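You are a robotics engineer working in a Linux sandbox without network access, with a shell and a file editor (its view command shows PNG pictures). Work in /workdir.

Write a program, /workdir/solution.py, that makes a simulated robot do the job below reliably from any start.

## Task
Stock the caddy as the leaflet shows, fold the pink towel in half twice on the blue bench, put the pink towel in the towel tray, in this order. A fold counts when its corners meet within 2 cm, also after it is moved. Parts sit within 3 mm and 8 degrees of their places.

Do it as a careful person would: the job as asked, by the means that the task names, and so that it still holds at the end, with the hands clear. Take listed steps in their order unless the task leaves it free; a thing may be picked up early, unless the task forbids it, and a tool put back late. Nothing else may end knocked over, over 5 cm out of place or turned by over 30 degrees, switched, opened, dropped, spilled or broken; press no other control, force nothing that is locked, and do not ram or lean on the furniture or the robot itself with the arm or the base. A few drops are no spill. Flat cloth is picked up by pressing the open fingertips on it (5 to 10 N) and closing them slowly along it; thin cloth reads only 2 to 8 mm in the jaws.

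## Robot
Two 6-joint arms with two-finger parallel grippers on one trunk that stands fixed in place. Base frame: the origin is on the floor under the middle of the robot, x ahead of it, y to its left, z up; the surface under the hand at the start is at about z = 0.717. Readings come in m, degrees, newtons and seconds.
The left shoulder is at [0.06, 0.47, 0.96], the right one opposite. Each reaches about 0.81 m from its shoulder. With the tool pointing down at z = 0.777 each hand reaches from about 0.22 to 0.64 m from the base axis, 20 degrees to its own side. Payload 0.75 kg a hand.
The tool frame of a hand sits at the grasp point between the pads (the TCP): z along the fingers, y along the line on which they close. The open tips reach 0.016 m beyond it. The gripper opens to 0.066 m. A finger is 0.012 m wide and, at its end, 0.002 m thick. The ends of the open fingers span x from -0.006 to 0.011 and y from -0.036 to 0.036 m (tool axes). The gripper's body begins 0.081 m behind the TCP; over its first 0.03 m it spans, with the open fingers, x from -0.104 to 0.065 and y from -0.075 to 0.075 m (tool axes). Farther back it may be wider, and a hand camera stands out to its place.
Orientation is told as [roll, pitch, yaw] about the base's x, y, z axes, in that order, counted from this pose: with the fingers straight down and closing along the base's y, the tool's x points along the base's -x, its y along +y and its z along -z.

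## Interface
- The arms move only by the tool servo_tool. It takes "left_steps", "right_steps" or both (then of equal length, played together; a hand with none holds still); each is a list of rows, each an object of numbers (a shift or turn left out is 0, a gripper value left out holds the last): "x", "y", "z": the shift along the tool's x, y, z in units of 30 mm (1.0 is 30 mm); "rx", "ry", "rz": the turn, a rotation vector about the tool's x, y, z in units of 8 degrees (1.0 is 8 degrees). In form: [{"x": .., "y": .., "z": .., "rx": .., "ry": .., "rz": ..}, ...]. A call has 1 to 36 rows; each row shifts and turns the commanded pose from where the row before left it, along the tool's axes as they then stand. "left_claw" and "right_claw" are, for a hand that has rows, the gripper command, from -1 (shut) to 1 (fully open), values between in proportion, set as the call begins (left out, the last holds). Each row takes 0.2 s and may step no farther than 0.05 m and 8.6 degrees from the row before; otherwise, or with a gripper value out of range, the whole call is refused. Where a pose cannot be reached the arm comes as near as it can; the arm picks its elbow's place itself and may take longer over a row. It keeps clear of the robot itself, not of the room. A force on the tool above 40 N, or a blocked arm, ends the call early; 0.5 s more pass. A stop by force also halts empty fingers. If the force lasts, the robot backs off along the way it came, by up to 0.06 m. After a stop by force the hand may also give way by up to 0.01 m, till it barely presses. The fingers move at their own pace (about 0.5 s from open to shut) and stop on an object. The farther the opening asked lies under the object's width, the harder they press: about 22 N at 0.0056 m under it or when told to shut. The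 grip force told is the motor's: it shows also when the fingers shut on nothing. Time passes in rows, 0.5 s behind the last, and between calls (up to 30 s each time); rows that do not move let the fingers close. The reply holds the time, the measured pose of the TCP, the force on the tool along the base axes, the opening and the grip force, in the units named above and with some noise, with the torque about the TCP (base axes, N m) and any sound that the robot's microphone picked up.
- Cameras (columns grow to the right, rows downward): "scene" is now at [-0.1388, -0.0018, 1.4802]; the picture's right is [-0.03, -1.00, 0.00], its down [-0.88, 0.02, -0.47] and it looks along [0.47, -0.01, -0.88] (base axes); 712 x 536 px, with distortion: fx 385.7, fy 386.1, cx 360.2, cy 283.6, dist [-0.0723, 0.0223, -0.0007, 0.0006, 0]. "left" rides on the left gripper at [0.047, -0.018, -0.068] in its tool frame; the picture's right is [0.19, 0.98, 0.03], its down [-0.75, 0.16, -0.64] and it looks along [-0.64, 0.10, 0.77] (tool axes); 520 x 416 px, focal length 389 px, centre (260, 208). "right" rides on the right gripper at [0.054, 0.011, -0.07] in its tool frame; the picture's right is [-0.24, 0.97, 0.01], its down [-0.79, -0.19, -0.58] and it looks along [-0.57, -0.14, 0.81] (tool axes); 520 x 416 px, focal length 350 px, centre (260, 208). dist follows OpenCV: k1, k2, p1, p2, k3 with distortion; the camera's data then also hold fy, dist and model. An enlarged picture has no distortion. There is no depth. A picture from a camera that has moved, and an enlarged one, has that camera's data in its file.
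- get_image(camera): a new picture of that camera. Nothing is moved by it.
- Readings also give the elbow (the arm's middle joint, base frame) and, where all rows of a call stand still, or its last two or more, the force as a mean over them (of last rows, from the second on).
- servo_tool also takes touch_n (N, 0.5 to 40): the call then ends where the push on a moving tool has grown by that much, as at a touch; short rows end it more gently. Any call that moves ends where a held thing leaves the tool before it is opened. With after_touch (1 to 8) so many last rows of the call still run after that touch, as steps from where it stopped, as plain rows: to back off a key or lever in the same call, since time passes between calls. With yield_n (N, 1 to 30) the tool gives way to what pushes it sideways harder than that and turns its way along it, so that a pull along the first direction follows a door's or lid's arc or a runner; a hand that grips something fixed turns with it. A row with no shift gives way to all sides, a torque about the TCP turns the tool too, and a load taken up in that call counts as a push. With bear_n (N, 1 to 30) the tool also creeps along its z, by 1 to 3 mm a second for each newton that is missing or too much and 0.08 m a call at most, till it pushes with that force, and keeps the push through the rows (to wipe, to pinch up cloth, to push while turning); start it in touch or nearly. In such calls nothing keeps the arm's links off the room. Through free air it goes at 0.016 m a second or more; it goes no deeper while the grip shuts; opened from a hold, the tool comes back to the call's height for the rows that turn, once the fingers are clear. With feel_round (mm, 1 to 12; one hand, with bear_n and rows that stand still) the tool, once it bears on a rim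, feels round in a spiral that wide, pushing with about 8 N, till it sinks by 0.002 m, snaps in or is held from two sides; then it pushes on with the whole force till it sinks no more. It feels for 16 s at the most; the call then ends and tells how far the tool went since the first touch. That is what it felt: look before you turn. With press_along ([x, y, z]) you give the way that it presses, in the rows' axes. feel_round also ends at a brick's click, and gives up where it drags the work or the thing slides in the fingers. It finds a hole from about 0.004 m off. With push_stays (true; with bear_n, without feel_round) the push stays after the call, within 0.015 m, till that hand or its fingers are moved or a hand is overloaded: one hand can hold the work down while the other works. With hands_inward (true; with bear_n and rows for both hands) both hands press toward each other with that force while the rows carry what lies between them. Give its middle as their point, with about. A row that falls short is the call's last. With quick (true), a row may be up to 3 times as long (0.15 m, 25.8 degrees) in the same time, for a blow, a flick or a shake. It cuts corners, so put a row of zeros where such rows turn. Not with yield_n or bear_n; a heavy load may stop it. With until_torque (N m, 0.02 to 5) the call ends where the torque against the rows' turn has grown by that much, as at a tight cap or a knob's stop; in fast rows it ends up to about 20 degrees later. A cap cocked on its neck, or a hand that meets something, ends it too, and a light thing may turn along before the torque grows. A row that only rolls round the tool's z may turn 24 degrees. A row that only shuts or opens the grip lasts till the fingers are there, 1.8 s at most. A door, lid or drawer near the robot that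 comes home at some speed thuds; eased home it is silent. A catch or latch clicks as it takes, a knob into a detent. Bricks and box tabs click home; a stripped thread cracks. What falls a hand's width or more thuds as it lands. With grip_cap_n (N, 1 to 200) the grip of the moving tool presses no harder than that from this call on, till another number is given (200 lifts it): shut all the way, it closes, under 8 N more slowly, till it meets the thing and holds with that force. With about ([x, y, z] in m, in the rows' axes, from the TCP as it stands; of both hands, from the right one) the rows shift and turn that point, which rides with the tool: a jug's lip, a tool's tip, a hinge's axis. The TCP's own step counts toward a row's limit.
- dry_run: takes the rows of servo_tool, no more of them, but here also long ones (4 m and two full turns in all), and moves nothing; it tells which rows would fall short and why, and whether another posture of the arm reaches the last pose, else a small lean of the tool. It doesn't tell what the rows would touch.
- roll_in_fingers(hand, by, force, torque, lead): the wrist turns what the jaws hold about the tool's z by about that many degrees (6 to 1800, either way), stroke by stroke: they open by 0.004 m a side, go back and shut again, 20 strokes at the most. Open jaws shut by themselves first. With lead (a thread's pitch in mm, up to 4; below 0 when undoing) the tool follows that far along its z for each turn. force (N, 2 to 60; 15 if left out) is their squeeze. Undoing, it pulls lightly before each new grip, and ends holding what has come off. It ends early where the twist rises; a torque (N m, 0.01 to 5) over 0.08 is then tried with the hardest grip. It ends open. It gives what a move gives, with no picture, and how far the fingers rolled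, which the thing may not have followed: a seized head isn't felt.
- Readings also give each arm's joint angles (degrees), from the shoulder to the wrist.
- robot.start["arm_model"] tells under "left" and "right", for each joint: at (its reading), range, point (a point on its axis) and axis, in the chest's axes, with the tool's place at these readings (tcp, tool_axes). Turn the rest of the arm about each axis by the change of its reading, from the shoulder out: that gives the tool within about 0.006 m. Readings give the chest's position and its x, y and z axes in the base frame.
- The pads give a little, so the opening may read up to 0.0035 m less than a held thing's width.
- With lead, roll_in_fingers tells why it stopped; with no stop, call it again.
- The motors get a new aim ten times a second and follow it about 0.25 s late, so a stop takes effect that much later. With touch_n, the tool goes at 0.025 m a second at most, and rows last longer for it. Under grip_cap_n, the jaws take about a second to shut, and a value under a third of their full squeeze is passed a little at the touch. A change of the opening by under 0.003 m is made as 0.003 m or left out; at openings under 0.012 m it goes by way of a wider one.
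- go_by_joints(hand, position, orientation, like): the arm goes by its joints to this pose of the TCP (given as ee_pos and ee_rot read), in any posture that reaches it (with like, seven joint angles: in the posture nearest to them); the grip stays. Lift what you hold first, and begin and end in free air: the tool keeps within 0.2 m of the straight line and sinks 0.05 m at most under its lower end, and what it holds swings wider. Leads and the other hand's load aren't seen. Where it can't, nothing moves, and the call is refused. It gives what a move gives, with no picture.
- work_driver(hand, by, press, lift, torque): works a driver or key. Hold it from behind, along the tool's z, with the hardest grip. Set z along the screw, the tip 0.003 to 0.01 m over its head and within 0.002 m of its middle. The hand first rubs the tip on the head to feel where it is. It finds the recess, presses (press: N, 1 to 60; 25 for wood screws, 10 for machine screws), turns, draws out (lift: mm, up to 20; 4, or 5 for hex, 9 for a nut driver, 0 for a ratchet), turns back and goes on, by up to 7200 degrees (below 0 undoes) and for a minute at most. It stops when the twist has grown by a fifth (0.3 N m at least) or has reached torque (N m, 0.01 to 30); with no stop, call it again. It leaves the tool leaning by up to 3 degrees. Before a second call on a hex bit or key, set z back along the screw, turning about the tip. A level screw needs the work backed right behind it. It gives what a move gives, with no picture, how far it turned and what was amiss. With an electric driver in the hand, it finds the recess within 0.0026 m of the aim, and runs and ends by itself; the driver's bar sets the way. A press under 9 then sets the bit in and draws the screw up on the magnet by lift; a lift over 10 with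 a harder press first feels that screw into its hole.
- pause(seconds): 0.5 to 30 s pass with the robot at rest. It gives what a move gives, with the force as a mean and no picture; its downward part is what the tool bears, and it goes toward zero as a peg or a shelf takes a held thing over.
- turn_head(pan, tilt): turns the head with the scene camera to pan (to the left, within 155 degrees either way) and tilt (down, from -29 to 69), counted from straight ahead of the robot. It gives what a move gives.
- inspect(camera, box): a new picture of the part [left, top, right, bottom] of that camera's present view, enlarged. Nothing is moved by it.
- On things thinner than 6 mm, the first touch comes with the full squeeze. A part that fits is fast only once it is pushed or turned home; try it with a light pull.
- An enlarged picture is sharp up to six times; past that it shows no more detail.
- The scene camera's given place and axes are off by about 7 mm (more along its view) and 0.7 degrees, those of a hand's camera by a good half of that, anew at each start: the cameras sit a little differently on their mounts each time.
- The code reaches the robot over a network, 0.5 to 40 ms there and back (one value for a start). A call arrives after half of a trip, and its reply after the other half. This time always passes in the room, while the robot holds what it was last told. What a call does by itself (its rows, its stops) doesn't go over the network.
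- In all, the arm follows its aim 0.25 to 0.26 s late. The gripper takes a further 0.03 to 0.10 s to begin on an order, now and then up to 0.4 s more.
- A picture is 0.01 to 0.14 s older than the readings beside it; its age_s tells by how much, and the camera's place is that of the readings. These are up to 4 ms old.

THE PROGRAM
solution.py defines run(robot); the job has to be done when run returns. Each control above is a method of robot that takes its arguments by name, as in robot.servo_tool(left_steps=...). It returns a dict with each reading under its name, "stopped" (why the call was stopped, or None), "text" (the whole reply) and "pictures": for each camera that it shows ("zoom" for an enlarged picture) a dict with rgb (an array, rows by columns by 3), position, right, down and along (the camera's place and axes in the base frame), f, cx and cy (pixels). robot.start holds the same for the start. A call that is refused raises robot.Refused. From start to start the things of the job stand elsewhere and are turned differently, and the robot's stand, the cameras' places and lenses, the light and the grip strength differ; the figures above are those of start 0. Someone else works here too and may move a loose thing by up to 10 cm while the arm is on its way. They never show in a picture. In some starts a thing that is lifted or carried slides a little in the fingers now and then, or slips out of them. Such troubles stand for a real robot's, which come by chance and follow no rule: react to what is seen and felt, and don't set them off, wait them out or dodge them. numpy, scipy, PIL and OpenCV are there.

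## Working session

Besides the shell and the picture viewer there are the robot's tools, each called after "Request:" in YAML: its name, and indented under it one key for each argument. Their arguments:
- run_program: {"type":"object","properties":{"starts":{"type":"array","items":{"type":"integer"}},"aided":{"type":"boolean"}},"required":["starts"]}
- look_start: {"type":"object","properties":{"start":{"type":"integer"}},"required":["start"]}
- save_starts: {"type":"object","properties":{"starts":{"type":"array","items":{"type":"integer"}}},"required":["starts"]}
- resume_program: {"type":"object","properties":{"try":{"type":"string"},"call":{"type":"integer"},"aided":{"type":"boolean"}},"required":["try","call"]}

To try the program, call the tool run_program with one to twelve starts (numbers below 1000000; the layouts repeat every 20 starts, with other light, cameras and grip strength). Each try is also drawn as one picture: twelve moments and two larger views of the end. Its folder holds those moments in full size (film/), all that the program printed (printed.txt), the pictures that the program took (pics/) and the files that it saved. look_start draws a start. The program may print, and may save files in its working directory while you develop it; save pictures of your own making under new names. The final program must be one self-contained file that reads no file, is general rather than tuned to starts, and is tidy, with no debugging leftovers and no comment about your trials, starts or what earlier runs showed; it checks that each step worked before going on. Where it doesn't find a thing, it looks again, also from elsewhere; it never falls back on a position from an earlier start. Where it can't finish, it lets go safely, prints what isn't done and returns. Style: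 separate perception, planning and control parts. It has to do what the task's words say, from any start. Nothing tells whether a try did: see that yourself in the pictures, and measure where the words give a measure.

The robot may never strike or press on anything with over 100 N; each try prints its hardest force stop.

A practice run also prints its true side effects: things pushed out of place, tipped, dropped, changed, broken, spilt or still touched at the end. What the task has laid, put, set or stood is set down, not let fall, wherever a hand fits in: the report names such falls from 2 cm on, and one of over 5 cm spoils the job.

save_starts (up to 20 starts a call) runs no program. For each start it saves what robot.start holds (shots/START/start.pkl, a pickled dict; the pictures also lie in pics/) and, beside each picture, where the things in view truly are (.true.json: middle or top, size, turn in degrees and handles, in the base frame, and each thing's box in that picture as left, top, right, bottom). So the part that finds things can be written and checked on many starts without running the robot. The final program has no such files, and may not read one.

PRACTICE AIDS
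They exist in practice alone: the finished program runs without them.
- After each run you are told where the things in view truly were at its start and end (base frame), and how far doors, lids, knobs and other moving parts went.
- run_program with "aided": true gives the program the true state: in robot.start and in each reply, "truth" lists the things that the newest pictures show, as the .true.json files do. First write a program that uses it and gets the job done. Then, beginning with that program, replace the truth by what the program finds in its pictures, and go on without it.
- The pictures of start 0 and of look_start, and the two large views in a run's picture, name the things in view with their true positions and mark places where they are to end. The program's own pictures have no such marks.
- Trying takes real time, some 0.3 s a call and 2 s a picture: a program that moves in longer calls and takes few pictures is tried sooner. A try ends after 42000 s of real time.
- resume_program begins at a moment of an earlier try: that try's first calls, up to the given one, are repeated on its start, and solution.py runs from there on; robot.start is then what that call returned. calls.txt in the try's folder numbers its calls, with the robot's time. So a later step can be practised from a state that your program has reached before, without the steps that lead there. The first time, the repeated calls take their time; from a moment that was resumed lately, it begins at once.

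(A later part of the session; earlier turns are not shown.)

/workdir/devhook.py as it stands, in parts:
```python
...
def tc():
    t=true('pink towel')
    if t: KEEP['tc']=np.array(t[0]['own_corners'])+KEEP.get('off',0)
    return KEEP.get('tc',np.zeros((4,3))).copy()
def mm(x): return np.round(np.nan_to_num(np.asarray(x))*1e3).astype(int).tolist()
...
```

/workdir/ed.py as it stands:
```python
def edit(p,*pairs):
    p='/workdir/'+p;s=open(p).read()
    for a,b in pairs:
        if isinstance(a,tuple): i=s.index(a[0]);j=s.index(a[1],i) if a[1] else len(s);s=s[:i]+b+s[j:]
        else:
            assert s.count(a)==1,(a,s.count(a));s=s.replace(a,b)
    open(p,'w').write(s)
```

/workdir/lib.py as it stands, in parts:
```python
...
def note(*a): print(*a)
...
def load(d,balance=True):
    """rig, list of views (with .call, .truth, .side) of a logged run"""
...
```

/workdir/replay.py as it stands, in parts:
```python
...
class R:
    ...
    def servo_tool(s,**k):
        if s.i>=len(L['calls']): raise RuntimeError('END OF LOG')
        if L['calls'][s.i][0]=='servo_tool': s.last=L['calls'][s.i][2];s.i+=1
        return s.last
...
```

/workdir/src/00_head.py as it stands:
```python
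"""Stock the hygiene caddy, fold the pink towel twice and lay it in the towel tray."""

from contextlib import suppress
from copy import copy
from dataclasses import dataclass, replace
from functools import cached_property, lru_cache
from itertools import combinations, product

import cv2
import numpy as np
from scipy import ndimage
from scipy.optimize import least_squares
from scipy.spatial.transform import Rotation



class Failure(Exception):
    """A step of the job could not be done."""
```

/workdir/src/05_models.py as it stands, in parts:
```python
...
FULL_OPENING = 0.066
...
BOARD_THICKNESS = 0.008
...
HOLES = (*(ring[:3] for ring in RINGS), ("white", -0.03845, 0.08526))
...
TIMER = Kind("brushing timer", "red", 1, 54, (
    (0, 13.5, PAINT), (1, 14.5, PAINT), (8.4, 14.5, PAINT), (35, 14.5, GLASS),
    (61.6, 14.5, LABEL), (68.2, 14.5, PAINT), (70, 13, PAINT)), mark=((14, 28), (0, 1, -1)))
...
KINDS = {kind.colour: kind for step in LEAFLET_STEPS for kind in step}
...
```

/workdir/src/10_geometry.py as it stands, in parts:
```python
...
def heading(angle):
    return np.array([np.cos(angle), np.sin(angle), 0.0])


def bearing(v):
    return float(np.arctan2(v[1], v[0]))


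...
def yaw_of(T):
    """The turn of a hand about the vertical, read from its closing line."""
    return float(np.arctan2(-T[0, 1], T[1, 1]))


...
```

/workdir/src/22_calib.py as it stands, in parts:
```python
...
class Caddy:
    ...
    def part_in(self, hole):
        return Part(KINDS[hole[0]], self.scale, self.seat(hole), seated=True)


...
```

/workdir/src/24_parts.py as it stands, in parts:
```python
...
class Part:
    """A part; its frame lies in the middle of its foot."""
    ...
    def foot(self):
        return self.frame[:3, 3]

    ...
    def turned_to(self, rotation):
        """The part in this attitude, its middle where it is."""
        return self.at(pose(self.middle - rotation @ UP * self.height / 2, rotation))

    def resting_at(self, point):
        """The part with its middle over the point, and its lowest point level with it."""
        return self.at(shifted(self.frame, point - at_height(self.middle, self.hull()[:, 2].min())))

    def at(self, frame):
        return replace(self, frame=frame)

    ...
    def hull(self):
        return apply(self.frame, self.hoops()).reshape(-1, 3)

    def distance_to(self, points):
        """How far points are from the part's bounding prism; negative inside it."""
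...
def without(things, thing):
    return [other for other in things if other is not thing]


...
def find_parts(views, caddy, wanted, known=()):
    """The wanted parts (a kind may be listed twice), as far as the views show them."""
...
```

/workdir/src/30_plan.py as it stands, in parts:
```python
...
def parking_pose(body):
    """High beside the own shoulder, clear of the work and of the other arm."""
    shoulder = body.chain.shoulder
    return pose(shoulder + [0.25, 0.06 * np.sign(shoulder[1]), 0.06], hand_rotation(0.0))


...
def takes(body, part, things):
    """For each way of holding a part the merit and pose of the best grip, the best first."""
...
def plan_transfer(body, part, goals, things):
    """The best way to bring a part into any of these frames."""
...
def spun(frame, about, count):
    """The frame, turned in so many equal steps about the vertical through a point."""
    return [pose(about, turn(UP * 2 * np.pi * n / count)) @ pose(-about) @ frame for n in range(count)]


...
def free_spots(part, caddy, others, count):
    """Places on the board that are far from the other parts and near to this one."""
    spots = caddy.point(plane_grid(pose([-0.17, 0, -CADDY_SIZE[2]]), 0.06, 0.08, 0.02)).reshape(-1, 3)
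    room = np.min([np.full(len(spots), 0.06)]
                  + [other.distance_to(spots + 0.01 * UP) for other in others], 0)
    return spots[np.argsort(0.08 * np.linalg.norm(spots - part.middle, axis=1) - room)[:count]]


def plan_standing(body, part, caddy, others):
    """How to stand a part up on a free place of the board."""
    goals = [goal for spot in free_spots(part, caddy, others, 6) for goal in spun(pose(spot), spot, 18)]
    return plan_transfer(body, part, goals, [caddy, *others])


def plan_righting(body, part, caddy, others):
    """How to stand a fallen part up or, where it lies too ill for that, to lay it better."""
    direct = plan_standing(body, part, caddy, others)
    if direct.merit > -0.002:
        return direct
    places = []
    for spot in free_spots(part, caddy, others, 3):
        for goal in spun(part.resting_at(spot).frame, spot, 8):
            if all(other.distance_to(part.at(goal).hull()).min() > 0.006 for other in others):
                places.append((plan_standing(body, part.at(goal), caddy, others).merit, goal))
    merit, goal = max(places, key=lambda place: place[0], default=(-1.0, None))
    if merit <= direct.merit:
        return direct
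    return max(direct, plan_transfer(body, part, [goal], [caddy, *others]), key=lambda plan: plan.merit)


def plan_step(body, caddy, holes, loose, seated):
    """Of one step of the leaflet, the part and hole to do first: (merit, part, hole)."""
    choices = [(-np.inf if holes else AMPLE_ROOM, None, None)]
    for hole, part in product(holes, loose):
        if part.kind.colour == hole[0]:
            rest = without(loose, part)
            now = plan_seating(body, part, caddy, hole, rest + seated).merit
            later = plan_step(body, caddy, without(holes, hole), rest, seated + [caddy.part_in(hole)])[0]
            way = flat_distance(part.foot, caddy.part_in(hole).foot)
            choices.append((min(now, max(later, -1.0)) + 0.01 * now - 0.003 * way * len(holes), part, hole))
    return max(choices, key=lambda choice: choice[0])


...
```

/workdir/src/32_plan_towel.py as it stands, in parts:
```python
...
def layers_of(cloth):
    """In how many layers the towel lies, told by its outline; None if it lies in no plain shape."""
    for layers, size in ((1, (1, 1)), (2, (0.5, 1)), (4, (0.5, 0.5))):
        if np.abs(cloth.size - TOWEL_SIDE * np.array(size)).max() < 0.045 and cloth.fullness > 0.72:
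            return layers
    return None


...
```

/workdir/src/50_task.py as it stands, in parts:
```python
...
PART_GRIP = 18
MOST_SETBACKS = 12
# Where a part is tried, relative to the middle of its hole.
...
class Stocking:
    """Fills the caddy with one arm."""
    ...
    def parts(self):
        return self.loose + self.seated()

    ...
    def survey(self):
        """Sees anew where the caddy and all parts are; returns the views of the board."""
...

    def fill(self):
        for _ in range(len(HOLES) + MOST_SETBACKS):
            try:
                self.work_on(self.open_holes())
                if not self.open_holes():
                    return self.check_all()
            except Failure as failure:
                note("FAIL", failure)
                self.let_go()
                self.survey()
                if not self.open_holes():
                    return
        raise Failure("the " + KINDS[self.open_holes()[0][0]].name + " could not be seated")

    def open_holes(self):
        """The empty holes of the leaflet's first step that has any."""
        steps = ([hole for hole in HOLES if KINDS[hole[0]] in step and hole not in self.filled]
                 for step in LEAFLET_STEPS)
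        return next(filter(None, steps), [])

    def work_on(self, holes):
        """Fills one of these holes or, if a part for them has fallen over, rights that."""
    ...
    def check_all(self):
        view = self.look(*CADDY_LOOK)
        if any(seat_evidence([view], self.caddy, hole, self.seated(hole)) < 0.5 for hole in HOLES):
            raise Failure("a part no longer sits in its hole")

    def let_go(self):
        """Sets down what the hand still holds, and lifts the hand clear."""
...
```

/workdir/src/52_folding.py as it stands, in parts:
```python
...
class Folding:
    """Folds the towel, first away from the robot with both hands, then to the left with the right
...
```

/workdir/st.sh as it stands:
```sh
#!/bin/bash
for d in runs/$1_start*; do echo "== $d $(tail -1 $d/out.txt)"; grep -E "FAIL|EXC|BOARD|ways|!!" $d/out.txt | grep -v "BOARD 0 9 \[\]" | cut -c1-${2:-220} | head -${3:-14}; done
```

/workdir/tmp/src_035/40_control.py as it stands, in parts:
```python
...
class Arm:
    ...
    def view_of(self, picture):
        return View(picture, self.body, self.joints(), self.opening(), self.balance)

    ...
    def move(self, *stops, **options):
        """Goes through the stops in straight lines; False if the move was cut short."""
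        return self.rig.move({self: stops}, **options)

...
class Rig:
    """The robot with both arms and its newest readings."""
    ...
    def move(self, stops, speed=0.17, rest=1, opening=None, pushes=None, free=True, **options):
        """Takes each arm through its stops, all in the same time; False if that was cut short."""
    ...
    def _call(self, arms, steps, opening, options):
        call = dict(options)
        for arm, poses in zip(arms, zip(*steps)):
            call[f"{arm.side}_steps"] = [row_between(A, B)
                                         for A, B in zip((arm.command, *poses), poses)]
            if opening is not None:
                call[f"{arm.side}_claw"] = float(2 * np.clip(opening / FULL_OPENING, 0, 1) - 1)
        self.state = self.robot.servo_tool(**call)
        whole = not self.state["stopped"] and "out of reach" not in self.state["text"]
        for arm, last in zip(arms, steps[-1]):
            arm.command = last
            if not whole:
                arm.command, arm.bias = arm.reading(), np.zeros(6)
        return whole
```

Request:
resume_program:
  try: "035_start3"
  call: 92
  aided: true

```text
start 3: the program ran to its end; ended at 2226 s after 576 calls; force stops 0; side effects: hc tube on the floor; picture: runs/041_start3/film.png
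truly, at the start (base frame, m): mouthwash beaker middle [0.449, 0.209, 0.762], turned -92.0 degrees; polish tub middle [0.454, 0.369, 0.746], turned -102.0 degrees; brushing timer middle [0.441, 0.284, 0.761], turned -85.0 degrees; microbrush tube middle [0.307, 0.36, 0.758], turned -91.0 degrees; mixing pot middle [0.312, 0.407, 0.743], turned 78.0 degrees; mixing pot middle [0.326, 0.27, 0.743], turned -132.0 degrees; varnish bottle middle [0.36, 0.401, 0.756], turned 126.0 degrees; varnish bottle middle [0.383, 0.212, 0.756], turned -92.0 degrees; floss dispenser middle [0.35, 0.34, 0.748], turned 95.0 degrees; pink towel middle [0.464, -0.04, 0.719], its own corners [[0.316, 0.125, 0.719], [0.301, -0.177, 0.72], [0.604, -0.198, 0.719], [0.619, 0.104, 0.719]], 100% lying open; blue bench top [0.588, -0.05, 0.716], turned -92.0 degrees; towel tray top [0.455, -0.35, 0.72], turned -104.0 degrees; hygiene set-up board middle [0.457, 0.291, 0.72], turned -92.0 degrees; hygiene caddy middle [0.563, 0.286, 0.737], turned -92.0 degrees; towel tray middle [0.455, -0.35, 0.727], turned -104.0 degrees
truly, at the end (base frame, m): mouthwash beaker middle [0.592, 0.368, 0.771], turned -68.0 degrees; polish tub middle [0.592, 0.3, 0.755], turned -43.0 degrees; brushing timer middle [0.426, 0.298, 0.739], turned -133.0 degrees; mixing pot middle [0.312, 0.407, 0.743], turned 78.0 degrees; mixing pot middle [0.326, 0.27, 0.743], turned -132.0 degrees; varnish bottle middle [0.342, 0.386, 0.737], turned 117.0 degrees; varnish bottle middle [0.383, 0.212, 0.756], turned -92.0 degrees; floss dispenser middle [0.331, 0.337, 0.734], turned 45.0 degrees; pink towel middle [0.464, -0.04, 0.719], its own corners [[0.316, 0.125, 0.719], [0.301, -0.177, 0.72], [0.604, -0.198, 0.719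], [0.619, 0.104, 0.719]], 100% lying open; blue bench top [0.588, -0.05, 0.716], turned -92.0 degrees; towel tray top [0.455, -0.35, 0.72], turned -104.0 degrees; hygiene set-up board middle [0.458, 0.291, 0.72], turned -92.0 degrees; towel tray middle [0.455, -0.35, 0.727], turned -104.0 degrees; hygiene caddy middle [0.563, 0.286, 0.737], turned -92.0 degrees

<run_path>.Failure: the brushing timer could not be seated
```

```bash
cd /workdir && ./st.sh 041 300 40; grep PLAN runs/041*/out.txt | sed 's/array//g'
```

```text
== runs/041_start3 [576 2226s] wall 3093 cpu 1597
[10 154s] BOARD 0 8 [('blue', 1, [556, 282, 787]), ('red', 92, [432, 312, 739]), ('orange', 91, [345, 397, 737]), ('white', 87, [336, 348, 733])]
[18 198s] BOARD 0 8 [('blue', 1, [556, 282, 787]), ('red', 91, [432, 312, 738]), ('orange', 91, [345, 397, 737]), ('white', 93, [336, 348, 733])]
[24 240s] ways [(485, 534, [556, 282, 749], 0, 0.0)]
[77 308s] ways [(266, 279, [459, 287, 739], 90, np.float64(11.1)), (267, 278, [404, 336, 738], 90, np.float64(-3.0))]
[77 308s] FAIL the fingers cannot get at the brushing timer
[90 330s] BOARD 2 6 [('red', 90, [432, 312, 738]), ('orange', 91, [345, 397, 737]), ('white', 88, [336, 348, 733])]
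[98 373s] BOARD 2 6 [('red', 90, [432, 312, 739]), ('orange', 91, [345, 397, 737]), ('white', 92, [336, 348, 733])]
[104 418s] ways [(269, 280, [459, 287, 739], 90, np.float64(11.0)), (270, 278, [404, 336, 739], 90, np.float64(-2.9))]
[104 418s] FAIL the fingers cannot get at the brushing timer
[117 437s] BOARD 2 6 [('red', 90, [432, 312, 738]), ('orange', 91, [346, 397, 736]), ('white', 93, [336, 348, 732])]
[125 480s] BOARD 2 6 [('red', 91, [432, 312, 738]), ('orange', 91, [346, 397, 737]), ('white', 93, [336, 348, 733])]
[131 520s] ways [(272, 281, [459, 287, 739], 90, np.float64(10.8)), (273, 279, [404, 336, 739], 90, np.float64(-2.8))]
[131 520s] FAIL the fingers cannot get at the brushing timer
[144 542s] BOARD 2 6 [('red', 90, [432, 312, 738]), ('orange', 91, [345, 397, 737]), ('white', 92, [336, 348, 732])]
[152 583s] BOARD 2 6 [('red', 91, [432, 312, 738]), ('orange', 91, [345, 397, 737]), ('white', 88, [336, 348, 733])]
[158 627s] ways [(267, 278, [459, 287, 739], 90, np.float64(11.0)), (270, 277, [404, 336, 739], 90, np.float64(-2.8))]
[158 627s] FAIL the fingers cannot get at the brushing timer
[171 646s] BOARD 2 6 [('red', 90, [432, 312, 738]), ('orange', 91, [346, 397, 737]), ('white', 91, [336, 348, 732])]
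[179 690s] BOARD 2 6 [('red', 90, [432, 312, 738]), ('orange', 91, [346, 397, 737]), ('white', 91, [336, 348, 733])]
[185 734s] ways [(267, 280, [459, 287, 739], 90, np.float64(11.1)), (269, 280, [404, 336, 739], 90, np.float64(-2.8))]
[185 734s] FAIL the fingers cannot get at the brushing timer
[198 753s] BOARD 2 6 [('red', 91, [432, 312, 739]), ('orange', 91, [346, 397, 736]), ('white', 92, [336, 348, 732])]
[206 795s] BOARD 2 6 [('red', 91, [432, 312, 738]), ('orange', 91, [345, 397, 737]), ('white', 92, [336, 348, 733])]
[212 835s] ways [(275, 282, [459, 287, 739], 90, np.float64(11.2)), (269, 279, [404, 336, 739], 90, np.float64(-2.7))]
[212 835s] FAIL the fingers cannot get at the brushing timer
[225 857s] BOARD 2 6 [('red', 91, [432, 312, 738]), ('orange', 91, [346, 397, 736]), ('white', 92, [336, 348, 732])]
[233 899s] BOARD 2 6 [('red', 91, [432, 312, 738]), ('orange', 91, [346, 397, 737]), ('white', 88, [336, 348, 733])]
[239 939s] ways [(272, 280, [459, 287, 739], 90, np.float64(11.2)), (274, 279, [404, 336, 739], 90, np.float64(-2.9))]
[239 939s] FAIL the fingers cannot get at the brushing timer
[252 961s] BOARD 2 6 [('red', 90, [432, 312, 739]), ('orange', 91, [346, 397, 737]), ('white', 87, [336, 348, 733])]
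[260 1004s] BOARD 2 6 [('red', 90, [432, 312, 739]), ('orange', 91, [346, 397, 737]), ('white', 87, [336, 348, 733])]
[266 1048s] ways [(261, 278, [459, 287, 739], 90, np.float64(11.2)), (264, 276, [404, 336, 739], 90, np.float64(-2.8))]
[266 1048s] FAIL the fingers cannot get at the brushing timer
[279 1067s] BOARD 2 6 [('red', 92, [432, 312, 739]), ('orange', 91, [345, 397, 737]), ('white', 92, [336, 348, 733])]
[287 1110s] BOARD 2 6 [('red', 91, [432, 312, 738]), ('orange', 91, [345, 397, 737]), ('white', 93, [336, 348, 733])]
[293 1150s] ways [(269, 279, [459, 287, 739], 90, np.float64(10.8)), (271, 277, [404, 336, 738], 90, np.float64(-2.7))]
[293 1150s] FAIL the fingers cannot get at the brushing timer
[306 1172s] BOARD 2 6 [('red', 91, [432, 312, 739]), ('orange', 91, [346, 397, 737]), ('white', 88, [336, 348, 733])]
[314 1215s] BOARD 2 6 [('red', 91, [432, 312, 739]), ('orange', 91, [346, 397, 737]), ('white', 92, [336, 348, 733])]
[320 1256s] ways [(272, 280, [459, 287, 739], 90, np.float64(10.7)), (272, 278, [404, 336, 739], 90, np.float64(-3.0))]
[26 245s] PLAN blue 12 [([-20.0, 0.0]), ([-11.0, 0.0])] 0 0
[49 271s] PLAN green 10 [([-10.0, 16.0]), ([49.0, 16.0])] 0 0
```

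```bash
cd /workdir && cat > an24.py <<'E'
import sys,lib,time;from lib import *
lib.note=lambda *a:0
rig,V,caddy,L=load('runs/035_start3');body=rig.left.body
L2=pickle.load(open('runs/041_start3/log.pkl','rb'));V=[]
for i,(name,k,r) in enumerate(L2['calls'][:100]):
    if 'left_ee_pos' in r: rig.state=r
    if name=='get_image' and i>80 and i<90: V.append(rig.left.view_of(r['pictures']['left']))
seated=[caddy.part_in(h) for h in HOLES[:2]]
ps=find_parts(V,caddy,[KINDS[h[0]] for h in HOLES[2:] if h[0]!='yellow'],seated)
pickle.dump([(p.kind.colour,p.frame) for p in ps],open('tmp/ps3.pkl','wb'))
E
timeout 300 python3 an24.py; cat > an25.py <<'E'
import sys,lib,time;from lib import *
rig,V,caddy,L=load('runs/035_start3');body=rig.left.body
ps=[Part(KINDS[c],caddy.scale,f) for c,f in pickle.load(open('tmp/ps3.pkl','rb'))];seated=[caddy.part_in(h) for h in HOLES[:2]]
p=[p for p in ps if p.kind is TIMER][0];others=without(ps,p)+seated
if p.foot[0]<.43: p=p.turned_to(p.frame[:3,:3]@np.diag([1.,-1,-1]))
d=lambda T:np.degrees([yaw_of(T), np.arcsin(T[:3, 2] @ heading(yaw_of(T)))]).round()
print([(round(m*1e3),d(T)) for m,T in takes(body,p,[caddy,*others])])
t=time.time();pl=plan_standing(body,p,caddy,others);print('direct',pl.merit,time.time()-t)
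for spot in free_spots(p,caddy,others,3):
    print(spot.round(3))
    for goal in spun(p.resting_at(spot).frame,spot,8):
        print('  ',round(np.degrees(bearing(goal[:3,2]))),round(min(o.distance_to(p.at(goal).hull()).min() for o in others)*1e3),round(plan_standing(body,p.at(goal),caddy,others).merit*1e3),round(plan_transfer(body,p,[goal],[caddy,*others]).merit*1e3))
E
timeout 300 python3 an25.py
```

```text
[(11, array([-42.,   0.])), (9, array([-42., -18.])), (9, array([-42.,  18.])), (8, array([-42., -35.])), (-42, array([-42., -45.]))]
direct -1.0 0.06612420082092285
[0.43  0.306 0.724]
   138 35 -1000 11
   -177 37 -8 11
   -132 38 -4 10
   -87 36 -8 9
   -42 35 8 -1000
   3 36 -8 -1000
   48 38 7 9
   93 36 5 10
[0.451 0.306 0.724]
   138 51 -1000 11
   -177 53 -3 11
   -132 50 -1 10
   -87 51 0 9
   -42 51 1 -1000
   3 52 -11 -1000
   48 50 0 9
   93 51 7 10
[0.452 0.327 0.724]
   138 37 -1 11
   -177 39 -2 11
   -132 59 -5 10
   -87 51 2 9
   -42 37 2 -1000
   3 38 -8 -1000
   48 59 0 9
   93 51 7 10
```

```bash
cd /workdir && cat > /tmp/e.py <<'E'
from ed import edit
edit('src/30_plan.py',(("def plan_righting","def plan_step"),'''def plan_righting(body, part, caddy, others):
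    """How to stand a fallen part up or, where it lies too ill for that, to lay it better."""
    best = plan_standing(body, part, caddy, others)
    if best.merit > -0.002:
        return best
    for spot in free_spots(part, caddy, others, 3):
        for goal in spun(part.resting_at(spot).frame, spot, 8):
            if all(other.distance_to(part.at(goal).hull()).min() > 0.006 for other in others):
                first = plan_transfer(body, part, [goal], [caddy, *others])
                merit = min(first.merit, plan_standing(body, part.at(goal), caddy, others).merit - 0.002)
                if merit > best.merit:
                    best = replace(first, merit=merit)
    return best


'''))
edit('src/50_task.py',(("    def fill(self):","    def open_holes"),'''    def fill(self):
        setbacks = Counter()
        while holes := self.open_holes():
            try:
                self.work_on(holes)
                if not self.open_holes():
                    self.check_all()
                if self.open_holes() == holes:
                    setbacks["a fallen part could not be stood up"] += 0.5
            except Failure as failure:
                note("FAIL", failure)
                setbacks[str(failure)] += 1
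                self.let_go()
                self.survey()
            for reason, count in setbacks.items():
                if count > MOST_LIKE_SETBACKS:
                    raise Failure(reason)

'''),("MOST_SETBACKS = 12","MOST_LIKE_SETBACKS = 4"))
edit('src/00_head.py',("from contextlib","from collections import Counter\nfrom contextlib"))
E
PYTHONPATH=. python3 /tmp/e.py; cat src/26_towel.py src/32_plan_towel.py src/52_folding.py
```

```text
# ======================================================================
# Perception: the towel and the tray
# ======================================================================

def pinkness(view):
    """From zero to one: how much each pixel looks like the towel; glare makes it paler."""
    hsv = view.hsv
    least = np.where(view.glare[..., 0], 0.05, 0.12)
    return (hue_match(hsv, 325, 48) * np.clip((hsv[..., 1] - least) / 0.08, 0, 1)
            * (hsv[..., 2] > 0.25) * ~view.glare[..., 1]).astype(np.float32)


def tealness(view):
    hsv = view.hsv
    return hue_match(hsv, 180, 17) * np.clip((hsv[..., 1] - 0.4) / 0.1, 0, 1) * (hsv[..., 2] > 0.15)


def largest_patch(mask):
    labels, count = ndimage.label(mask)
    return labels == 1 + np.argmax(np.bincount(labels.ravel())[1:]) if count else mask


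class Chart:
    """What several views show of one level, as seen from straight above."""
    CELL = 0.0015

    def __init__(self, views, height):
        self.views = views
        self.grid = plane_grid(pose([0.47, -0.05, height]), 0.36, 0.6, self.CELL)
        self.pixels = [view.project(self.grid) for view in views]
        self.weights = []
        for view, pixels in zip(views, self.pixels):
            rays = view.camera[:3, 3] - self.grid
            self.weights.append(sample(view.clear, pixels) * rays[..., 2] ** 2 / (rays ** 2).sum(-1) ** 2)

    def outline(self, likeness, near=None):
        """The largest patch of one look, anywhere or in the neighbourhood of a point; or None."""
        alike = sum(weight * sample(likeness(view), pixels)
                    for view, pixels, weight in zip(self.views, self.pixels, self.weights))
        known = sum(self.weights) > 0
        if near is not None:
            known &= np.linalg.norm(self.grid - near, axis=-1) < 0.06
        mask = ndimage.binary_opening(known & (alike > 0.5 * sum(self.weights)))
        patch = ndimage.binary_fill_holes(largest_patch(mask))
        if patch.sum() < 150:
            return None
        return Outline(self.grid[patch],
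                       self.grid[ndimage.binary_dilation(patch, iterations=3) & ~known & ~patch])


# The ways out of a rectangle to its corners: near left, near right, far right, far left.
DIAGONALS = np.array([[-1.0, 1, 0], [-1, -1, 0], [1, -1, 0], [1, 1, 0]])


class Outline:
    """A flat thing: the points that it covers, those beside it that no view showed, and the
    least rectangle round it, whose x points more or less ahead."""

    def __init__(self, points, unseen):
        self.points, self.unseen = points, unseen
        angle = np.radians(cv2.minAreaRect(np.float32(points[:, :2]))[2])
        self.yaw = wrap(angle, np.pi / 2)
        rotation = turn(UP * self.yaw)
        local = points @ rotation
        self.middle = rotation @ (local.max(0) + local.min(0)) / 2
        self.frame = pose(self.middle, rotation)
        self.ahead, self.left = rotation.T[:2]
        self.size = np.ptp(local, axis=0)[:2]
        self.fullness = len(points) * Chart.CELL ** 2 / self.size.prod()
        self.outward = unit(DIAGONALS @ rotation.T)
        self.corners = points[np.argmax(points @ self.outward.T, 0)]

    def edge(self, start, way, band=0.012):
        """Where a line from this point, along this way, leaves the thing for good."""
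        offsets = self.points - start
        reaches = np.sort(offsets[np.abs(offsets @ np.cross(UP, way)) < band] @ way)
        outermost = round(band / Chart.CELL)
        return start + way * (reaches[-outermost] if len(reaches) > 4 * outermost else np.nan)

    def shows(self, point):
        """Whether the outline is seen at this point, rather than cut off by a view's end."""
        return np.isfinite(point).all() and np.sum(np.linalg.norm(self.unseen - point, axis=1) < 0.008) < 12

    def distance_to(self, points):
        """How far points are beside the rectangle; negative inside it."""
        beyond = np.abs(apply(inverse(self.frame), points)[..., :2]) - self.size / 2
        return np.linalg.norm(np.maximum(beyond, 0), axis=-1) + np.minimum(beyond.max(-1), 0)


def bench_colour(view):
    """The bench's blue beside the towel, by which one camera's colours are matched to the other's."""
    towel = largest_patch(pinkness(view) > 0.5)
    distance = ndimage.distance_transform_edt(~towel)
    bench = ((abs(distance - 25) < 15) & (hue_match(view.hsv, 215, 22) > 0.4)
             & (view.hsv[..., 1] > 0.2) & (view.hsv[..., 1] < 0.58) & (view.hsv[..., 2] > 0.3))
    return np.median(view.rgb[bench], 0) if bench.sum() > 300 else None


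def corner_pixel(view, expected, outward):
    """Where a view shows this corner of the flat towel, or None."""
    pink = pinkness(view)
    contours = cv2.findContours(np.uint8(pink > 0.5), cv2.RETR_EXTERNAL, cv2.CHAIN_APPROX_NONE)[0]
    pixels = np.vstack([np.zeros((0, 2))] + [c[:, 0] for c in contours if cv2.contourArea(c) > 1200])
    offsets = view.on_level(pixels, expected[2]) - expected
    near = np.linalg.norm(offsets, axis=1) < 0.12
    if not near.any():
        return None
    pixel = pixels[near][np.argmax(offsets[near] @ outward)]
    around = view.project(view.on_level(pixel, expected[2]) + 0.012 * circle(48)[None])
    if sample(view.clear, around).min() < 0.99 or not 0.19 < sample(pink, around).mean() < 0.35:
        return None
    redness = cv2.GaussianBlur(np.maximum(view.rgb[..., 0] - view.rgb[..., 1], -25), (0, 0), 0.7)
    return cv2.cornerSubPix(redness, np.float32([[pixel]]), (7, 7), (1, 1),
                            (cv2.TERM_CRITERIA_COUNT, 10, 0))[0, 0].astype(float)


def corner_sightings(views, cloth):
    return [(view, [number], pixel, 0.7) for view in views for number in range(4)
            if (pixel := corner_pixel(view, cloth.corners[number], cloth.outward[number])) is not None]


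def calibrate_on_towel(body, views, other_views, cloth):
    """Calibrates an arm on the towel's corners, which the other, calibrated arm has seen too.

    That also tells the one thing that the other arm could not find alone: its first joint's offset.
    False if the corners were not seen well enough."""
    other = other_views[0].body
    axis = pose(other.chain.points[0])
    sightings, theirs = corner_sightings(views, cloth), corner_sightings(other_views, cloth)
    note("sightings", len(sightings), len(theirs))
    if len(sightings) < 6 or len(theirs) < 3:
        return False

    def swing(z):
        return axis @ pose(np.zeros(3), turn(other.chain.axes[0] * z[0])) @ inverse(axis)

    def corners(z):
        return cloth.corners + z[1:].reshape(4, 3)

    def their_misses(z):
        return np.ravel([(view.project(corners(z)[which]) - pixel) / (2 * noise)
                         for view, which, pixel, noise in theirs])

    z, miss = calibrate(body, views, sightings, lambda z: apply(swing(z), corners(z)),
                        [JOINT_SPREAD[0]] + [0.01, 0.01, 0.002] * 4, their_misses)
    note("corners", miss, z[1:] * 1e3, np.abs(their_misses(z)).max())
    if miss > 2.5:
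        body.errors = np.zeros(12)
        return False
    other.errors[0] += z[0]
    return True



# ======================================================================
# Planning: the folds and the way into the tray
# ======================================================================

@dataclass(frozen=True)
class Pinch:
    """How an edge of the towel is pinched up: the opening, how far inside the edge the hand stands,
    the pressed layers' height, the press in newtons, and the least gap that tells a whole hold."""
    opening: float
    inset: float
    height: float
    press: float
    least_gap: float

    @property
    def flap(self):
        """The length of cloth that is gathered between the fingers."""
        return self.inset + self.opening / 2


CORNER_PINCH = Pinch(0.050, 0.018, 0.004, 7.0, 0.002)
END_PINCH = Pinch(0.050, 0.025, 0.005, 9.0, 0.0060)
SPINE_PINCH = Pinch(0.066, 0.020, 0.009, 8.0, 0.0068)
# From this gap on, the two layers' ends are doubled over in the jaws; under it they stand up.
DOUBLED_GAP = 0.008
# How far from the towel's side its corners are pinched.
CORNER_MARGIN = 0.014
# The first fold lays the upper layer this far to the left: as the inner layer of the second fold
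# it has the shorter way round, and would else stand out at the other end.
LAYER_LEAD = {"left": 0.011, "right": 0.006}
# The turn by which the finger that stands beyond a thick edge is brought down to the bench.
EDGE_ROLL = 0.07
# The rim draws the upper layers back; fingers that point the way of the drag make up for that.
DRAG_ROLL = 0.7


def layers_of(cloth):
    """In how many layers the towel lies, told by its outline; None if it lies in no plain shape."""
    for layers, size in ((1, (1, 1)), (2, (0.5, 1)), (4, (0.5, 0.5))):
        if np.abs(cloth.size - TOWEL_SIDE * np.array(size)).max() < 0.045 and cloth.fullness > 0.72:
            return layers
    return None


def tilted(T, rotation_vector):
    """The hand's pose, turned about its fingertips."""
    tips = apply(T, TIP)
    return pose(tips, turn(rotation_vector)) @ pose(-tips) @ T


def reaching(body, T, level=False, most=45):
    """The pose, its fingers leaning out as little as the arm needs to reach it.

    If the tips are to stay level, they lean only about their closing line."""
    axis = np.cross(heading(bearing(T[:3, 3] - body.chain.shoulder)), UP)
    if level:
        axis = T[:3, 1] * np.sign(T[:3, 1] @ axis)
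    for spare, lean in product((0.05, 0.035, 0.02), np.radians(np.arange(0, most + 1, 3))):
        if body.reaches(tilted(T, axis * lean), spare):
            return tilted(T, axis * lean)
    raise Failure("a place is out of reach")


def rolled(body, T):
    """The pose, its fingers pointing to its right as far as a drag wants and the arm allows."""
    for roll, lean in product(np.linspace(DRAG_ROLL, 0.0, 8), (0.0, 0.08, 0.16)):
        hand = tilted(tilted(T, roll * T[:3, 0]), -lean * T[:3, 1])
        if body.reaches(hand, 0.04):
            return hand
    return reaching(body, T)


def fold_way(body, end, yaw, way, stations):
    """Hand poses that bring the fingertips to the end of a fold that goes this way.

    Each station tells how far they are short of the end, and how far above it."""
    return [reaching(body, tips_at(end - short * way + UP * above, yaw)) for short, above in stations]


def margin_clear_of(tray, corner, ahead, inward):
    """How far from its side a corner has to be pinched for the fingers to miss the tray."""
    line = corner + np.linspace(-0.01, CORNER_PINCH.flap, 8)[:, None] * ahead
    for margin in np.arange(CORNER_MARGIN, 0.1, 0.004):
        if tray.distance_to(line + margin * inward).min() > 0.017:
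            break
    return margin


def shift_clear_of(tray, cloth):
    """How far the towel has to go to the left for its near half to lie clear of the tray."""
    side = apply(cloth.frame, [[x, -cloth.size[1] / 2, 0] for x in np.linspace(-0.17, 0.01, 20)])
    return float(np.clip(0.02 - tray.distance_to(side).min(), 0.0, 0.05))


def way_into_tray(body, spine, bundle, tray, floor):
    """Hand poses that draw the folded towel by its spine over the rim, to lie square in the tray."""
    straight = bearing(tray.middle - bundle.middle) + np.pi / 2
    yaw = straight + wrap(tray.yaw - straight, np.pi / 2)
    way = heading(yaw - np.pi / 2)
    end = at_height(tray.middle, floor) + 0.042 * way
    stations = ((spine + UP * 0.052, bundle.yaw), (spine + 0.02 * way + UP * 0.058, bundle.yaw),
                (end - 0.08 * way + UP * 0.052, yaw), (end - 0.02 * way + UP * 0.042, yaw),
                (end + UP * 0.028, yaw))
    return [rolled(body, tips_at(point, turned)) for point, turned in stations]

# Looks at the open towel: the target beside its middle, then distance, yaw, lean and roll.
LEFT_TOWEL_LOOKS = ((0, 0, 0.42, -75, 10, 0), (-0.1, 0.1, 0.30, -10, -20, 0),
                    (0.15, 0.15, 0.30, -30, 15, 0), (-0.1, -0.1, 0.35, -60, 15, 0))
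RIGHT_TOWEL_LOOKS = ((0, 0, 0.40, 10, -15, 0), (-0.1, -0.15, 0.28, -30, -20, 0),
                     (-0.15, -0.05, 0.28, 70, -10, 0), (0.15, -0.15, 0.26, 30, 20, 0),
                     (0.1, 0.1, 0.42, 45, 20, -15), (-0.15, 0.15, 0.30, 70, 20, 0),
                     (0, 0, 0.36, 100, 5, 15), (-0.05, -0.1, 0.33, 35, -30, -10))
FULL_GRIP = 200


class Folding:
    """Folds the towel, first away from the robot with both hands, then to the left with the right
    hand, which also draws it into the tray."""

    def __init__(self, rig, bench, parts):
        self.rig, self.left, self.right = rig, rig.left, rig.right
        self.bench, self.parts = bench, parts
        self.cloth = self.tray = None

    def run(self):
        self.measure()
        setbacks = 0
        while step := self.next_step():
            try:
                step()
                if self.next_step() == step:
                    raise Failure("the towel did not follow the hand")
            except Failure as failure:
                note("FAIL", failure)
                self.let_go()
                setbacks += 1
                if setbacks > MOST_SETBACKS // 2:
                    raise
                self.find_cloth(2)
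                self.find_tray()

    def next_step(self):
        """What is to be done with the towel as it was last seen; None if it lies folded in the tray."""
        layers = layers_of(self.cloth)
        if layers is None:
            raise Failure("the towel lies crumpled")
        if layers == 4 and self.tray.distance_to(self.cloth.points).max() < 0.0:
            return None
        return {1: self.fold_away, 2: self.fold_left, 4: self.put_in_tray}[layers]

    def let_go(self):
        """Lays down what the hands still hold, and takes them out of the way."""
        tips = {arm: apply(arm.where(), TIP) for arm in (self.left, self.right)}
        low = {arm: [reaching(arm.body, tips_at(at_height(tip, min(tip[2], self.bench + 0.03)),
                                                yaw_of(arm.where())))]
               for arm, tip in tips.items() if arm.opening() < 0.03}
        if low:
            self.rig.move(low, 0.06)
            self.rig.grip(low, 0.04, rest=3)
            self.rig.move({arm: [shifted(T, UP * 0.1)] for arm, [T] in low.items()}, 0.07, opening=FULL_OPENING)
        self.left.move(parking_pose(self.left.body))

    def look_at(self, arm, target, *how):
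        view = look_at(arm, target, *how, self.bench + 0.13)
        view.clear = view.beside(self.parts)
        return view

    def survey(self, arm, likeness, near, above):
        """The whole outline of the towel or the tray, from as many looks as that takes."""
        target, views, outline = at_height(near, self.bench + above), [], None
        elsewhere = target + 0.16 * circle(5)
        for count in range(7):
            outward = np.degrees(bearing(target - arm.body.chain.shoulder))
            views.append(self.look_at(arm, target, 0.36, outward + (-35, 30, 0)[count % 3], -22, 0))
            outline = Chart(views, target[2]).outline(likeness)
            if outline is None:
                target = elsewhere[count % 5]
            elif len(outline.unseen) > 10:
                target = outline.unseen[len(outline.unseen) // 2]
            elif count:
                break
            else:
                target = outline.middle
        if outline is None:
            raise Failure("the towel or its tray was not found")
        note("survey", len(views), mm(outline.middle), mm(outline.size), np.degrees(outline.yaw), outline.fullness)
        return outline

    def find_cloth(self, layers):
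        self.cloth = self.survey(self.right, pinkness, self.cloth.middle, 0.003 * layers)

    def find_tray(self):
        near = self.tray.middle if self.tray else self.cloth.middle - 0.32 * self.cloth.left
        self.tray = self.survey(self.right, tealness, near, TRAY_RIM)

    def measure(self):
        """Finds the towel with the left arm, and calibrates the right arm on its corners."""
        left, right, level = self.left, self.right, self.bench + 0.003
        between_arms = (left.body.chain.shoulder + right.body.chain.shoulder) / 2 + [0.4, 0.05, 0]
        for _ in range(3):
            cloth = self.survey(left, pinkness, between_arms, 0.003)
            theirs = [self.look_at(left, apply(cloth.frame, [x, y, 0]), *how)
                      for x, y, *how in LEFT_TOWEL_LOOKS]
            left.move(parking_pose(left.body))
            colours = bench_colour(theirs[0]), bench_colour(self.look_at(right, cloth.middle, 0.4, 40, -5, 0))
            if all(colour is not None for colour in colours):
                right.balance = right.balance * colours[0] / colours[1]
            views = [self.look_at(right, apply(cloth.frame, [x, y, 0]), *how)
                     for x, y, *how in RIGHT_TOWEL_LOOKS]
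            if calibrate_on_towel(right.body, views, theirs, cloth):
                self.cloth = Chart(views, level).outline(pinkness)
                KEEP.update(left=left.body.errors, right=right.body.errors, right_balance=right.balance, bench=self.bench)
                return self.find_tray()
        raise Failure("the towel could not be measured")

    def check_hold(self, arms, pinch):
        if any(arm.opening() < pinch.least_gap for arm in arms):
            raise Failure("the towel is not in the hand")

    def pinch(self, hands, pinch, inward=np.zeros(3)):
        """Presses the open fingertips on the cloth at these poses, and shuts them slowly along it."""
        def lifted(height):
            return {arm: [shifted(hand, UP * height)] for arm, hand in hands.items()}

        for height, speed in ((0.05, 0.12), (0.02, 0.06), (0.007, 0.03)):
            self.rig.move(lifted(height), speed, opening=pinch.opening, grip_cap_n=FULL_GRIP)
        self.rig.move(lifted(0.0), 0.03, rest=2, pushes=dict.fromkeys(hands, pinch.press))
        for _ in range(2):
            lacking = {arm: np.clip(pinch.press - arm.read("force")[2], 0.0, 4.0) for arm in hands}
            note("press", [(arm.read("force")[2], mm(apply(arm.where(), TIP) - apply(hands[arm], TIP))) for arm in hands])
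            if max(lacking.values()) < 1.0:
                break
            self.rig.play({arm: [arm.harder(lacking[arm])] * 3 for arm in hands}, None)
        step = pinch.opening / 16 * inward
        for share in (0.75, 0.5, 0.25, 0.0):
            self.rig.play({arm: [shifted(arm.command, n * step * (share > 0)) for n in (1, 2)] for arm in hands},
                          share * pinch.opening)
        note("closed", [(arm.read("force")[2], mm(apply(arm.where(), TIP) - apply(hands[arm], TIP))) for arm in hands])
        hands = {arm: shifted(hand, 6 * step) for arm, hand in hands.items()}
        self.rig.move(lifted(0.015), 0.03, rest=2, opening=0.0)
        note("gap", [arm.opening() for arm in hands])
        self.check_hold(hands, pinch)

    def carry(self, stops, pinch, speed=0.06, rest=1):
        """Takes the held cloth through the stops, one at a time."""
        for poses in zip(*stops.values()):
            for _ in range(2):
                whole = self.rig.move({arm: [T] for arm, T in zip(stops, poses)}, speed, rest)
                self.check_hold(stops, pinch)
                if whole:
                    break

    def edge_in(self, view, layers, expected, way, band=0.012):
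        """Where a view shows the towel's edge that faces this way near this point, or None."""
        expected = at_height(expected, self.bench + CLOTH_THICKNESS * layers)
        outline = Chart([view], expected[2]).outline(pinkness, expected)
        edge = outline.edge(expected, way, band) if outline else None
        return at_height(edge, self.bench) if outline and outline.shows(edge) else None

    def confirm_edge(self, view, layers, expected, way, band=0.012):
        edge = self.edge_in(view, layers, expected, way, band)
        if edge is None or flat_distance(edge, expected) > 0.018:
            raise Failure("the towel is not where it was")
        return edge

    def far_corner_offset(self, arm, expected, outward):
        """How far ahead of this point, and to its left, the corner lies that trails on the bench.

        The second is None where the hanging cloth hides it."""
        view, ahead = arm.look(), self.cloth.ahead
        edges = [(self.edge_in(view, 1, expected - along * outward, ahead), along)
                 for along in (0.025, 0.05, 0.075, 0.1)]
        beyond = np.median([0.0] + [(edge - expected) @ ahead - 0.07 * along
                                    for edge, along in edges if edge is not None])
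        side = self.edge_in(view, 1, expected + (beyond - 0.012) * ahead, outward, 0.006)
        if side is None or abs((side - expected) @ outward) > 0.025:
            return beyond, None
        return beyond, (side - expected) @ self.cloth.left + 0.001

    def fold_away(self):
        cloth, pinch = self.cloth, CORNER_PINCH
        ahead, sides = cloth.ahead, {self.left: 1, self.right: -1}
        yaws = {arm: cloth.yaw - side * np.pi / 2 for arm, side in sides.items()}
        corners = dict(zip(sides, cloth.corners))
        self.rig.move({arm: [tips_at(corners[arm] + 0.015 * ahead + 0.05 * side * cloth.left + UP * 0.13, yaws[arm])]
                       for arm, side in sides.items()}, rest=4, opening=FULL_OPENING)
        points, margins = {}, {}
        for arm, side in sides.items():
            view, outward = arm.look(), side * cloth.left
            front = self.confirm_edge(view, 1, corners[arm] - 0.025 * outward, -ahead)
            corner = self.confirm_edge(view, 1, front + 0.025 * (ahead + outward), outward) - 0.025 * ahead
            note("corner", mm(corner - corners[arm]), mm(corner - tc()[(1 - side) // 2]))
            margins[arm] = margin_clear_of(self.tray, corner, ahead, -outward)
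            points[arm] = corner + pinch.inset * ahead - margins[arm] * outward
        hands = {arm: tips_at(points[arm] + UP * pinch.height, yaws[arm]) for arm in sides}
        self.pinch(hands, pinch)
        aside = shift_clear_of(self.tray, cloth) * cloth.left
        self.carry({arm: [shifted(hand, aside + 0.05 * ahead + UP * 0.1), shifted(hand, aside + 0.02 * ahead + UP * 0.21)]
                    for arm, hand in hands.items()}, pinch, 0.08, 3)
        expected = {arm: points[arm] + aside + 0.121 * ahead + side * margins[arm] * cloth.left
                    for arm, side in sides.items()}
        offsets = {arm: self.far_corner_offset(arm, expected[arm], side * cloth.left) for arm, side in sides.items()}
        seen = [left for _, left in offsets.values() if left is not None] or [-0.003]
        ends = {}
        for arm, side in sides.items():
            beyond, left = offsets[arm]
            corner = expected[arm] + beyond * ahead + (seen[0] if left is None else left) * cloth.left
            note("far", mm(beyond), left, mm((corner - tc()[(5 + side) // 2]) @ cloth.frame[:3, :3]))
            flap = pinch.flap + 0.25 * (margins[arm] - CORNER_MARGIN)
            ends[arm] = corner + (0.002 - flap) * ahead + (LAYER_LEAD[arm.side] - side * margins[arm]) * cloth.left

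        def way(*stations):
            return {arm: fold_way(arm.body, ends[arm], yaws[arm], ahead, stations) for arm in sides}

        self.carry(way((0.115, 0.129), (0.055, 0.074), (0.0, 0.018)), pinch)
        self.rig.move(way((0.0, 0.018)), rest=4, opening=0.04)
        self.rig.move(way((0.0, 0.13)), 0.07, opening=FULL_OPENING)
        note("FOLD1", mm((tc()[[0, 1]] - tc()[[3, 2]]) @ cloth.frame[:3, :3]))
        self.left.move(parking_pose(self.left.body))
        self.find_cloth(2)

    def pinch_right_edge(self, pinch, layers):
        """Pinches the middle of the cloth's right edge; the point on the bench where that was."""
        arm, cloth = self.right, self.cloth
        expected = at_height(cloth.edge(cloth.middle + 0.003 * cloth.ahead, -cloth.left), self.bench)
        arm.move(reaching(arm.body, tips_at(expected - 0.06 * cloth.ahead + UP * 0.11, cloth.yaw)),
                 rest=4, opening=FULL_OPENING)
        edge = self.confirm_edge(arm.look(), layers, expected, -cloth.left, 0.03)
        note("edge", mm((edge - expected) @ cloth.left), mm((edge - tc()[2]) @ cloth.frame[:3, :3]))
        point = edge + pinch.inset * cloth.left
        hand = tilted(tips_at(point + UP * pinch.height, cloth.yaw), EDGE_ROLL * cloth.ahead)
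        gathered = 0.4 * pinch.opening * cloth.left
        hand = shifted(reaching(arm.body, shifted(hand, gathered), level=True), -gathered)
        self.pinch({arm: hand}, pinch, cloth.left)
        return point

    def trailing_corner(self, expected):
        """Where the left camera sees the far corner of the lifted strip's left end."""
        ahead, left = self.cloth.ahead, self.cloth.left
        for how in ((0.4, -70, 8, 0), (0.36, -55, 15, 0), (0.44, -85, 8, 0)):
            view = self.look_at(self.left, expected - 0.075 * ahead, *how)
            end = self.edge_in(view, 2, expected - 0.045 * ahead, left, 0.03)
            side = None if end is None else self.edge_in(view, 2, end - 0.02 * left + 0.045 * ahead, ahead)
            if side is not None:
                return side + 0.02 * left
        return expected

    def fold_left(self):
        arm, cloth, pinch = self.right, self.cloth, END_PINCH
        point = self.pinch_right_edge(pinch, 2)
        self.carry({arm: fold_way(arm.body, point, cloth.yaw, cloth.left, ((-0.04, 0.105), (0.0, 0.185)))},
                   pinch, 0.08, 3)
        side = far = self.trailing_corner(point + 0.145 * cloth.left + 0.075 * cloth.ahead)
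        note("end", mm((far - tc()[[0, 3]]) @ cloth.left), mm((side - tc()[[0, 3]]) @ cloth.ahead), mm((tc()[3] - point) @ cloth.frame[:3, :3]))
        margin = (cloth.edge(point, cloth.ahead) - point) @ cloth.ahead
        flap = pinch.flap + (-0.005 if arm.opening() > DOUBLED_GAP else 0.002)
        end = far - margin * cloth.ahead - flap * cloth.left

        def way(*stations):
            return {arm: fold_way(arm.body, end, cloth.yaw, cloth.left, stations)}

        self.carry(way((0.10, 0.135), (0.05, 0.087), (0.012, 0.048), (0.002, 0.034), (0.0, 0.028)), pinch)
        self.rig.move(way((-0.0145, 0.028)), 0.04, 0, opening=0.037)
        self.rig.move(way((-0.029, 0.028)), 0.04, 0, opening=FULL_OPENING)
        self.rig.move(way((-0.06, 0.036), (-0.07, 0.12)), 0.05)
        note("FOLD2", gap4(cloth.ahead))
        self.left.move(parking_pose(self.left.body))
        self.find_cloth(4)

    def put_in_tray(self):
        arm, pinch = self.right, SPINE_PINCH
        self.find_tray()
        point = self.pinch_right_edge(pinch, 3)
        stops = way_into_tray(arm.body, point, self.cloth, self.tray, self.bench + TRAY_FLOOR)
        self.carry({arm: stops}, pinch, 0.05)
        arm.grip(0.05, rest=4)
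        arm.move(reaching(arm.body, shifted(stops[-1], UP * 0.1)), speed=0.06, opening=FULL_OPENING)
        note("LAID", gap4(heading(yaw_of(stops[-1]))))
        self.cloth = self.survey(arm, pinkness, self.tray.middle, 0.016)
        note("in tray", mm(apply(inverse(pose(self.tray.middle, turn(UP * yaw_of(stops[-1])))), self.cloth.middle)), mm(self.tray.distance_to(self.cloth.points).max()))
```

```bash
cd /workdir && cat > /tmp/e.py <<'E'
from ed import edit
edit('src/40_control.py',("""        self.state = self.robot.servo_tool(**call)
""","""        try:
            self.state = self.robot.servo_tool(**call)
        except self.robot.Refused as refusal:
            raise Failure(f"a move was refused: {refusal}") from refusal
"""))
edit('src/52_folding.py',("setbacks > MOST_SETBACKS // 2","setbacks > MOST_TOWEL_SETBACKS"),("FULL_GRIP = 200\n","FULL_GRIP = 200\nMOST_TOWEL_SETBACKS = 6\n"),
("""    def let_go(self):""",'''    def undone(self):
        folded = self.cloth is not None and layers_of(self.cloth) == 4
        return "the towel is not " + ("" if folded else "folded and not ") + "in the tray"

    def let_go(self):'''),("side = far = self","far = self"),("mm((side - tc()","mm((far - tc()"))
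edit('src/50_task.py',("""    def open_holes(self):""",'''    def undone(self):
        return (f"{len(HOLES) - len(self.filled)} parts are not in the caddy, "
                "the towel is not folded and not in the tray")

    def open_holes(self):'''))
E
PYTHONPATH=. python3 /tmp/e.py; cat > run_main.py <<'E'


def run(robot):
    rig = Rig(robot)
    job = stocking = Stocking(rig.left)
    try:
        rig.right.move(parking_pose(rig.right.body))
        stocking.run()
        job = Folding(rig, stocking.caddy.board_height - BOARD_THICKNESS, stocking.parts())
        job.run()
    except Failure as failure:
        print(f"Stopped because {failure}: {job.undone()}.")
    with suppress(Failure):
        rig.move({arm: [parking_pose(arm.body)] for arm in (rig.left, rig.right)}, opening=FULL_OPENING)
E
./build.sh run_main.py; cat tw.sh
```

```text
for d in runs/$1_start*; do echo == $d; grep -e FOLD -e LAID -e ' gap' -e EXC -e FAIL -e sightings -e thud -e 'in tray' $2 $d/out.txt | cut -d' ' -f3- | tr -d "'," | cut -c1-260 | tr '\n' ';'; echo; done
```

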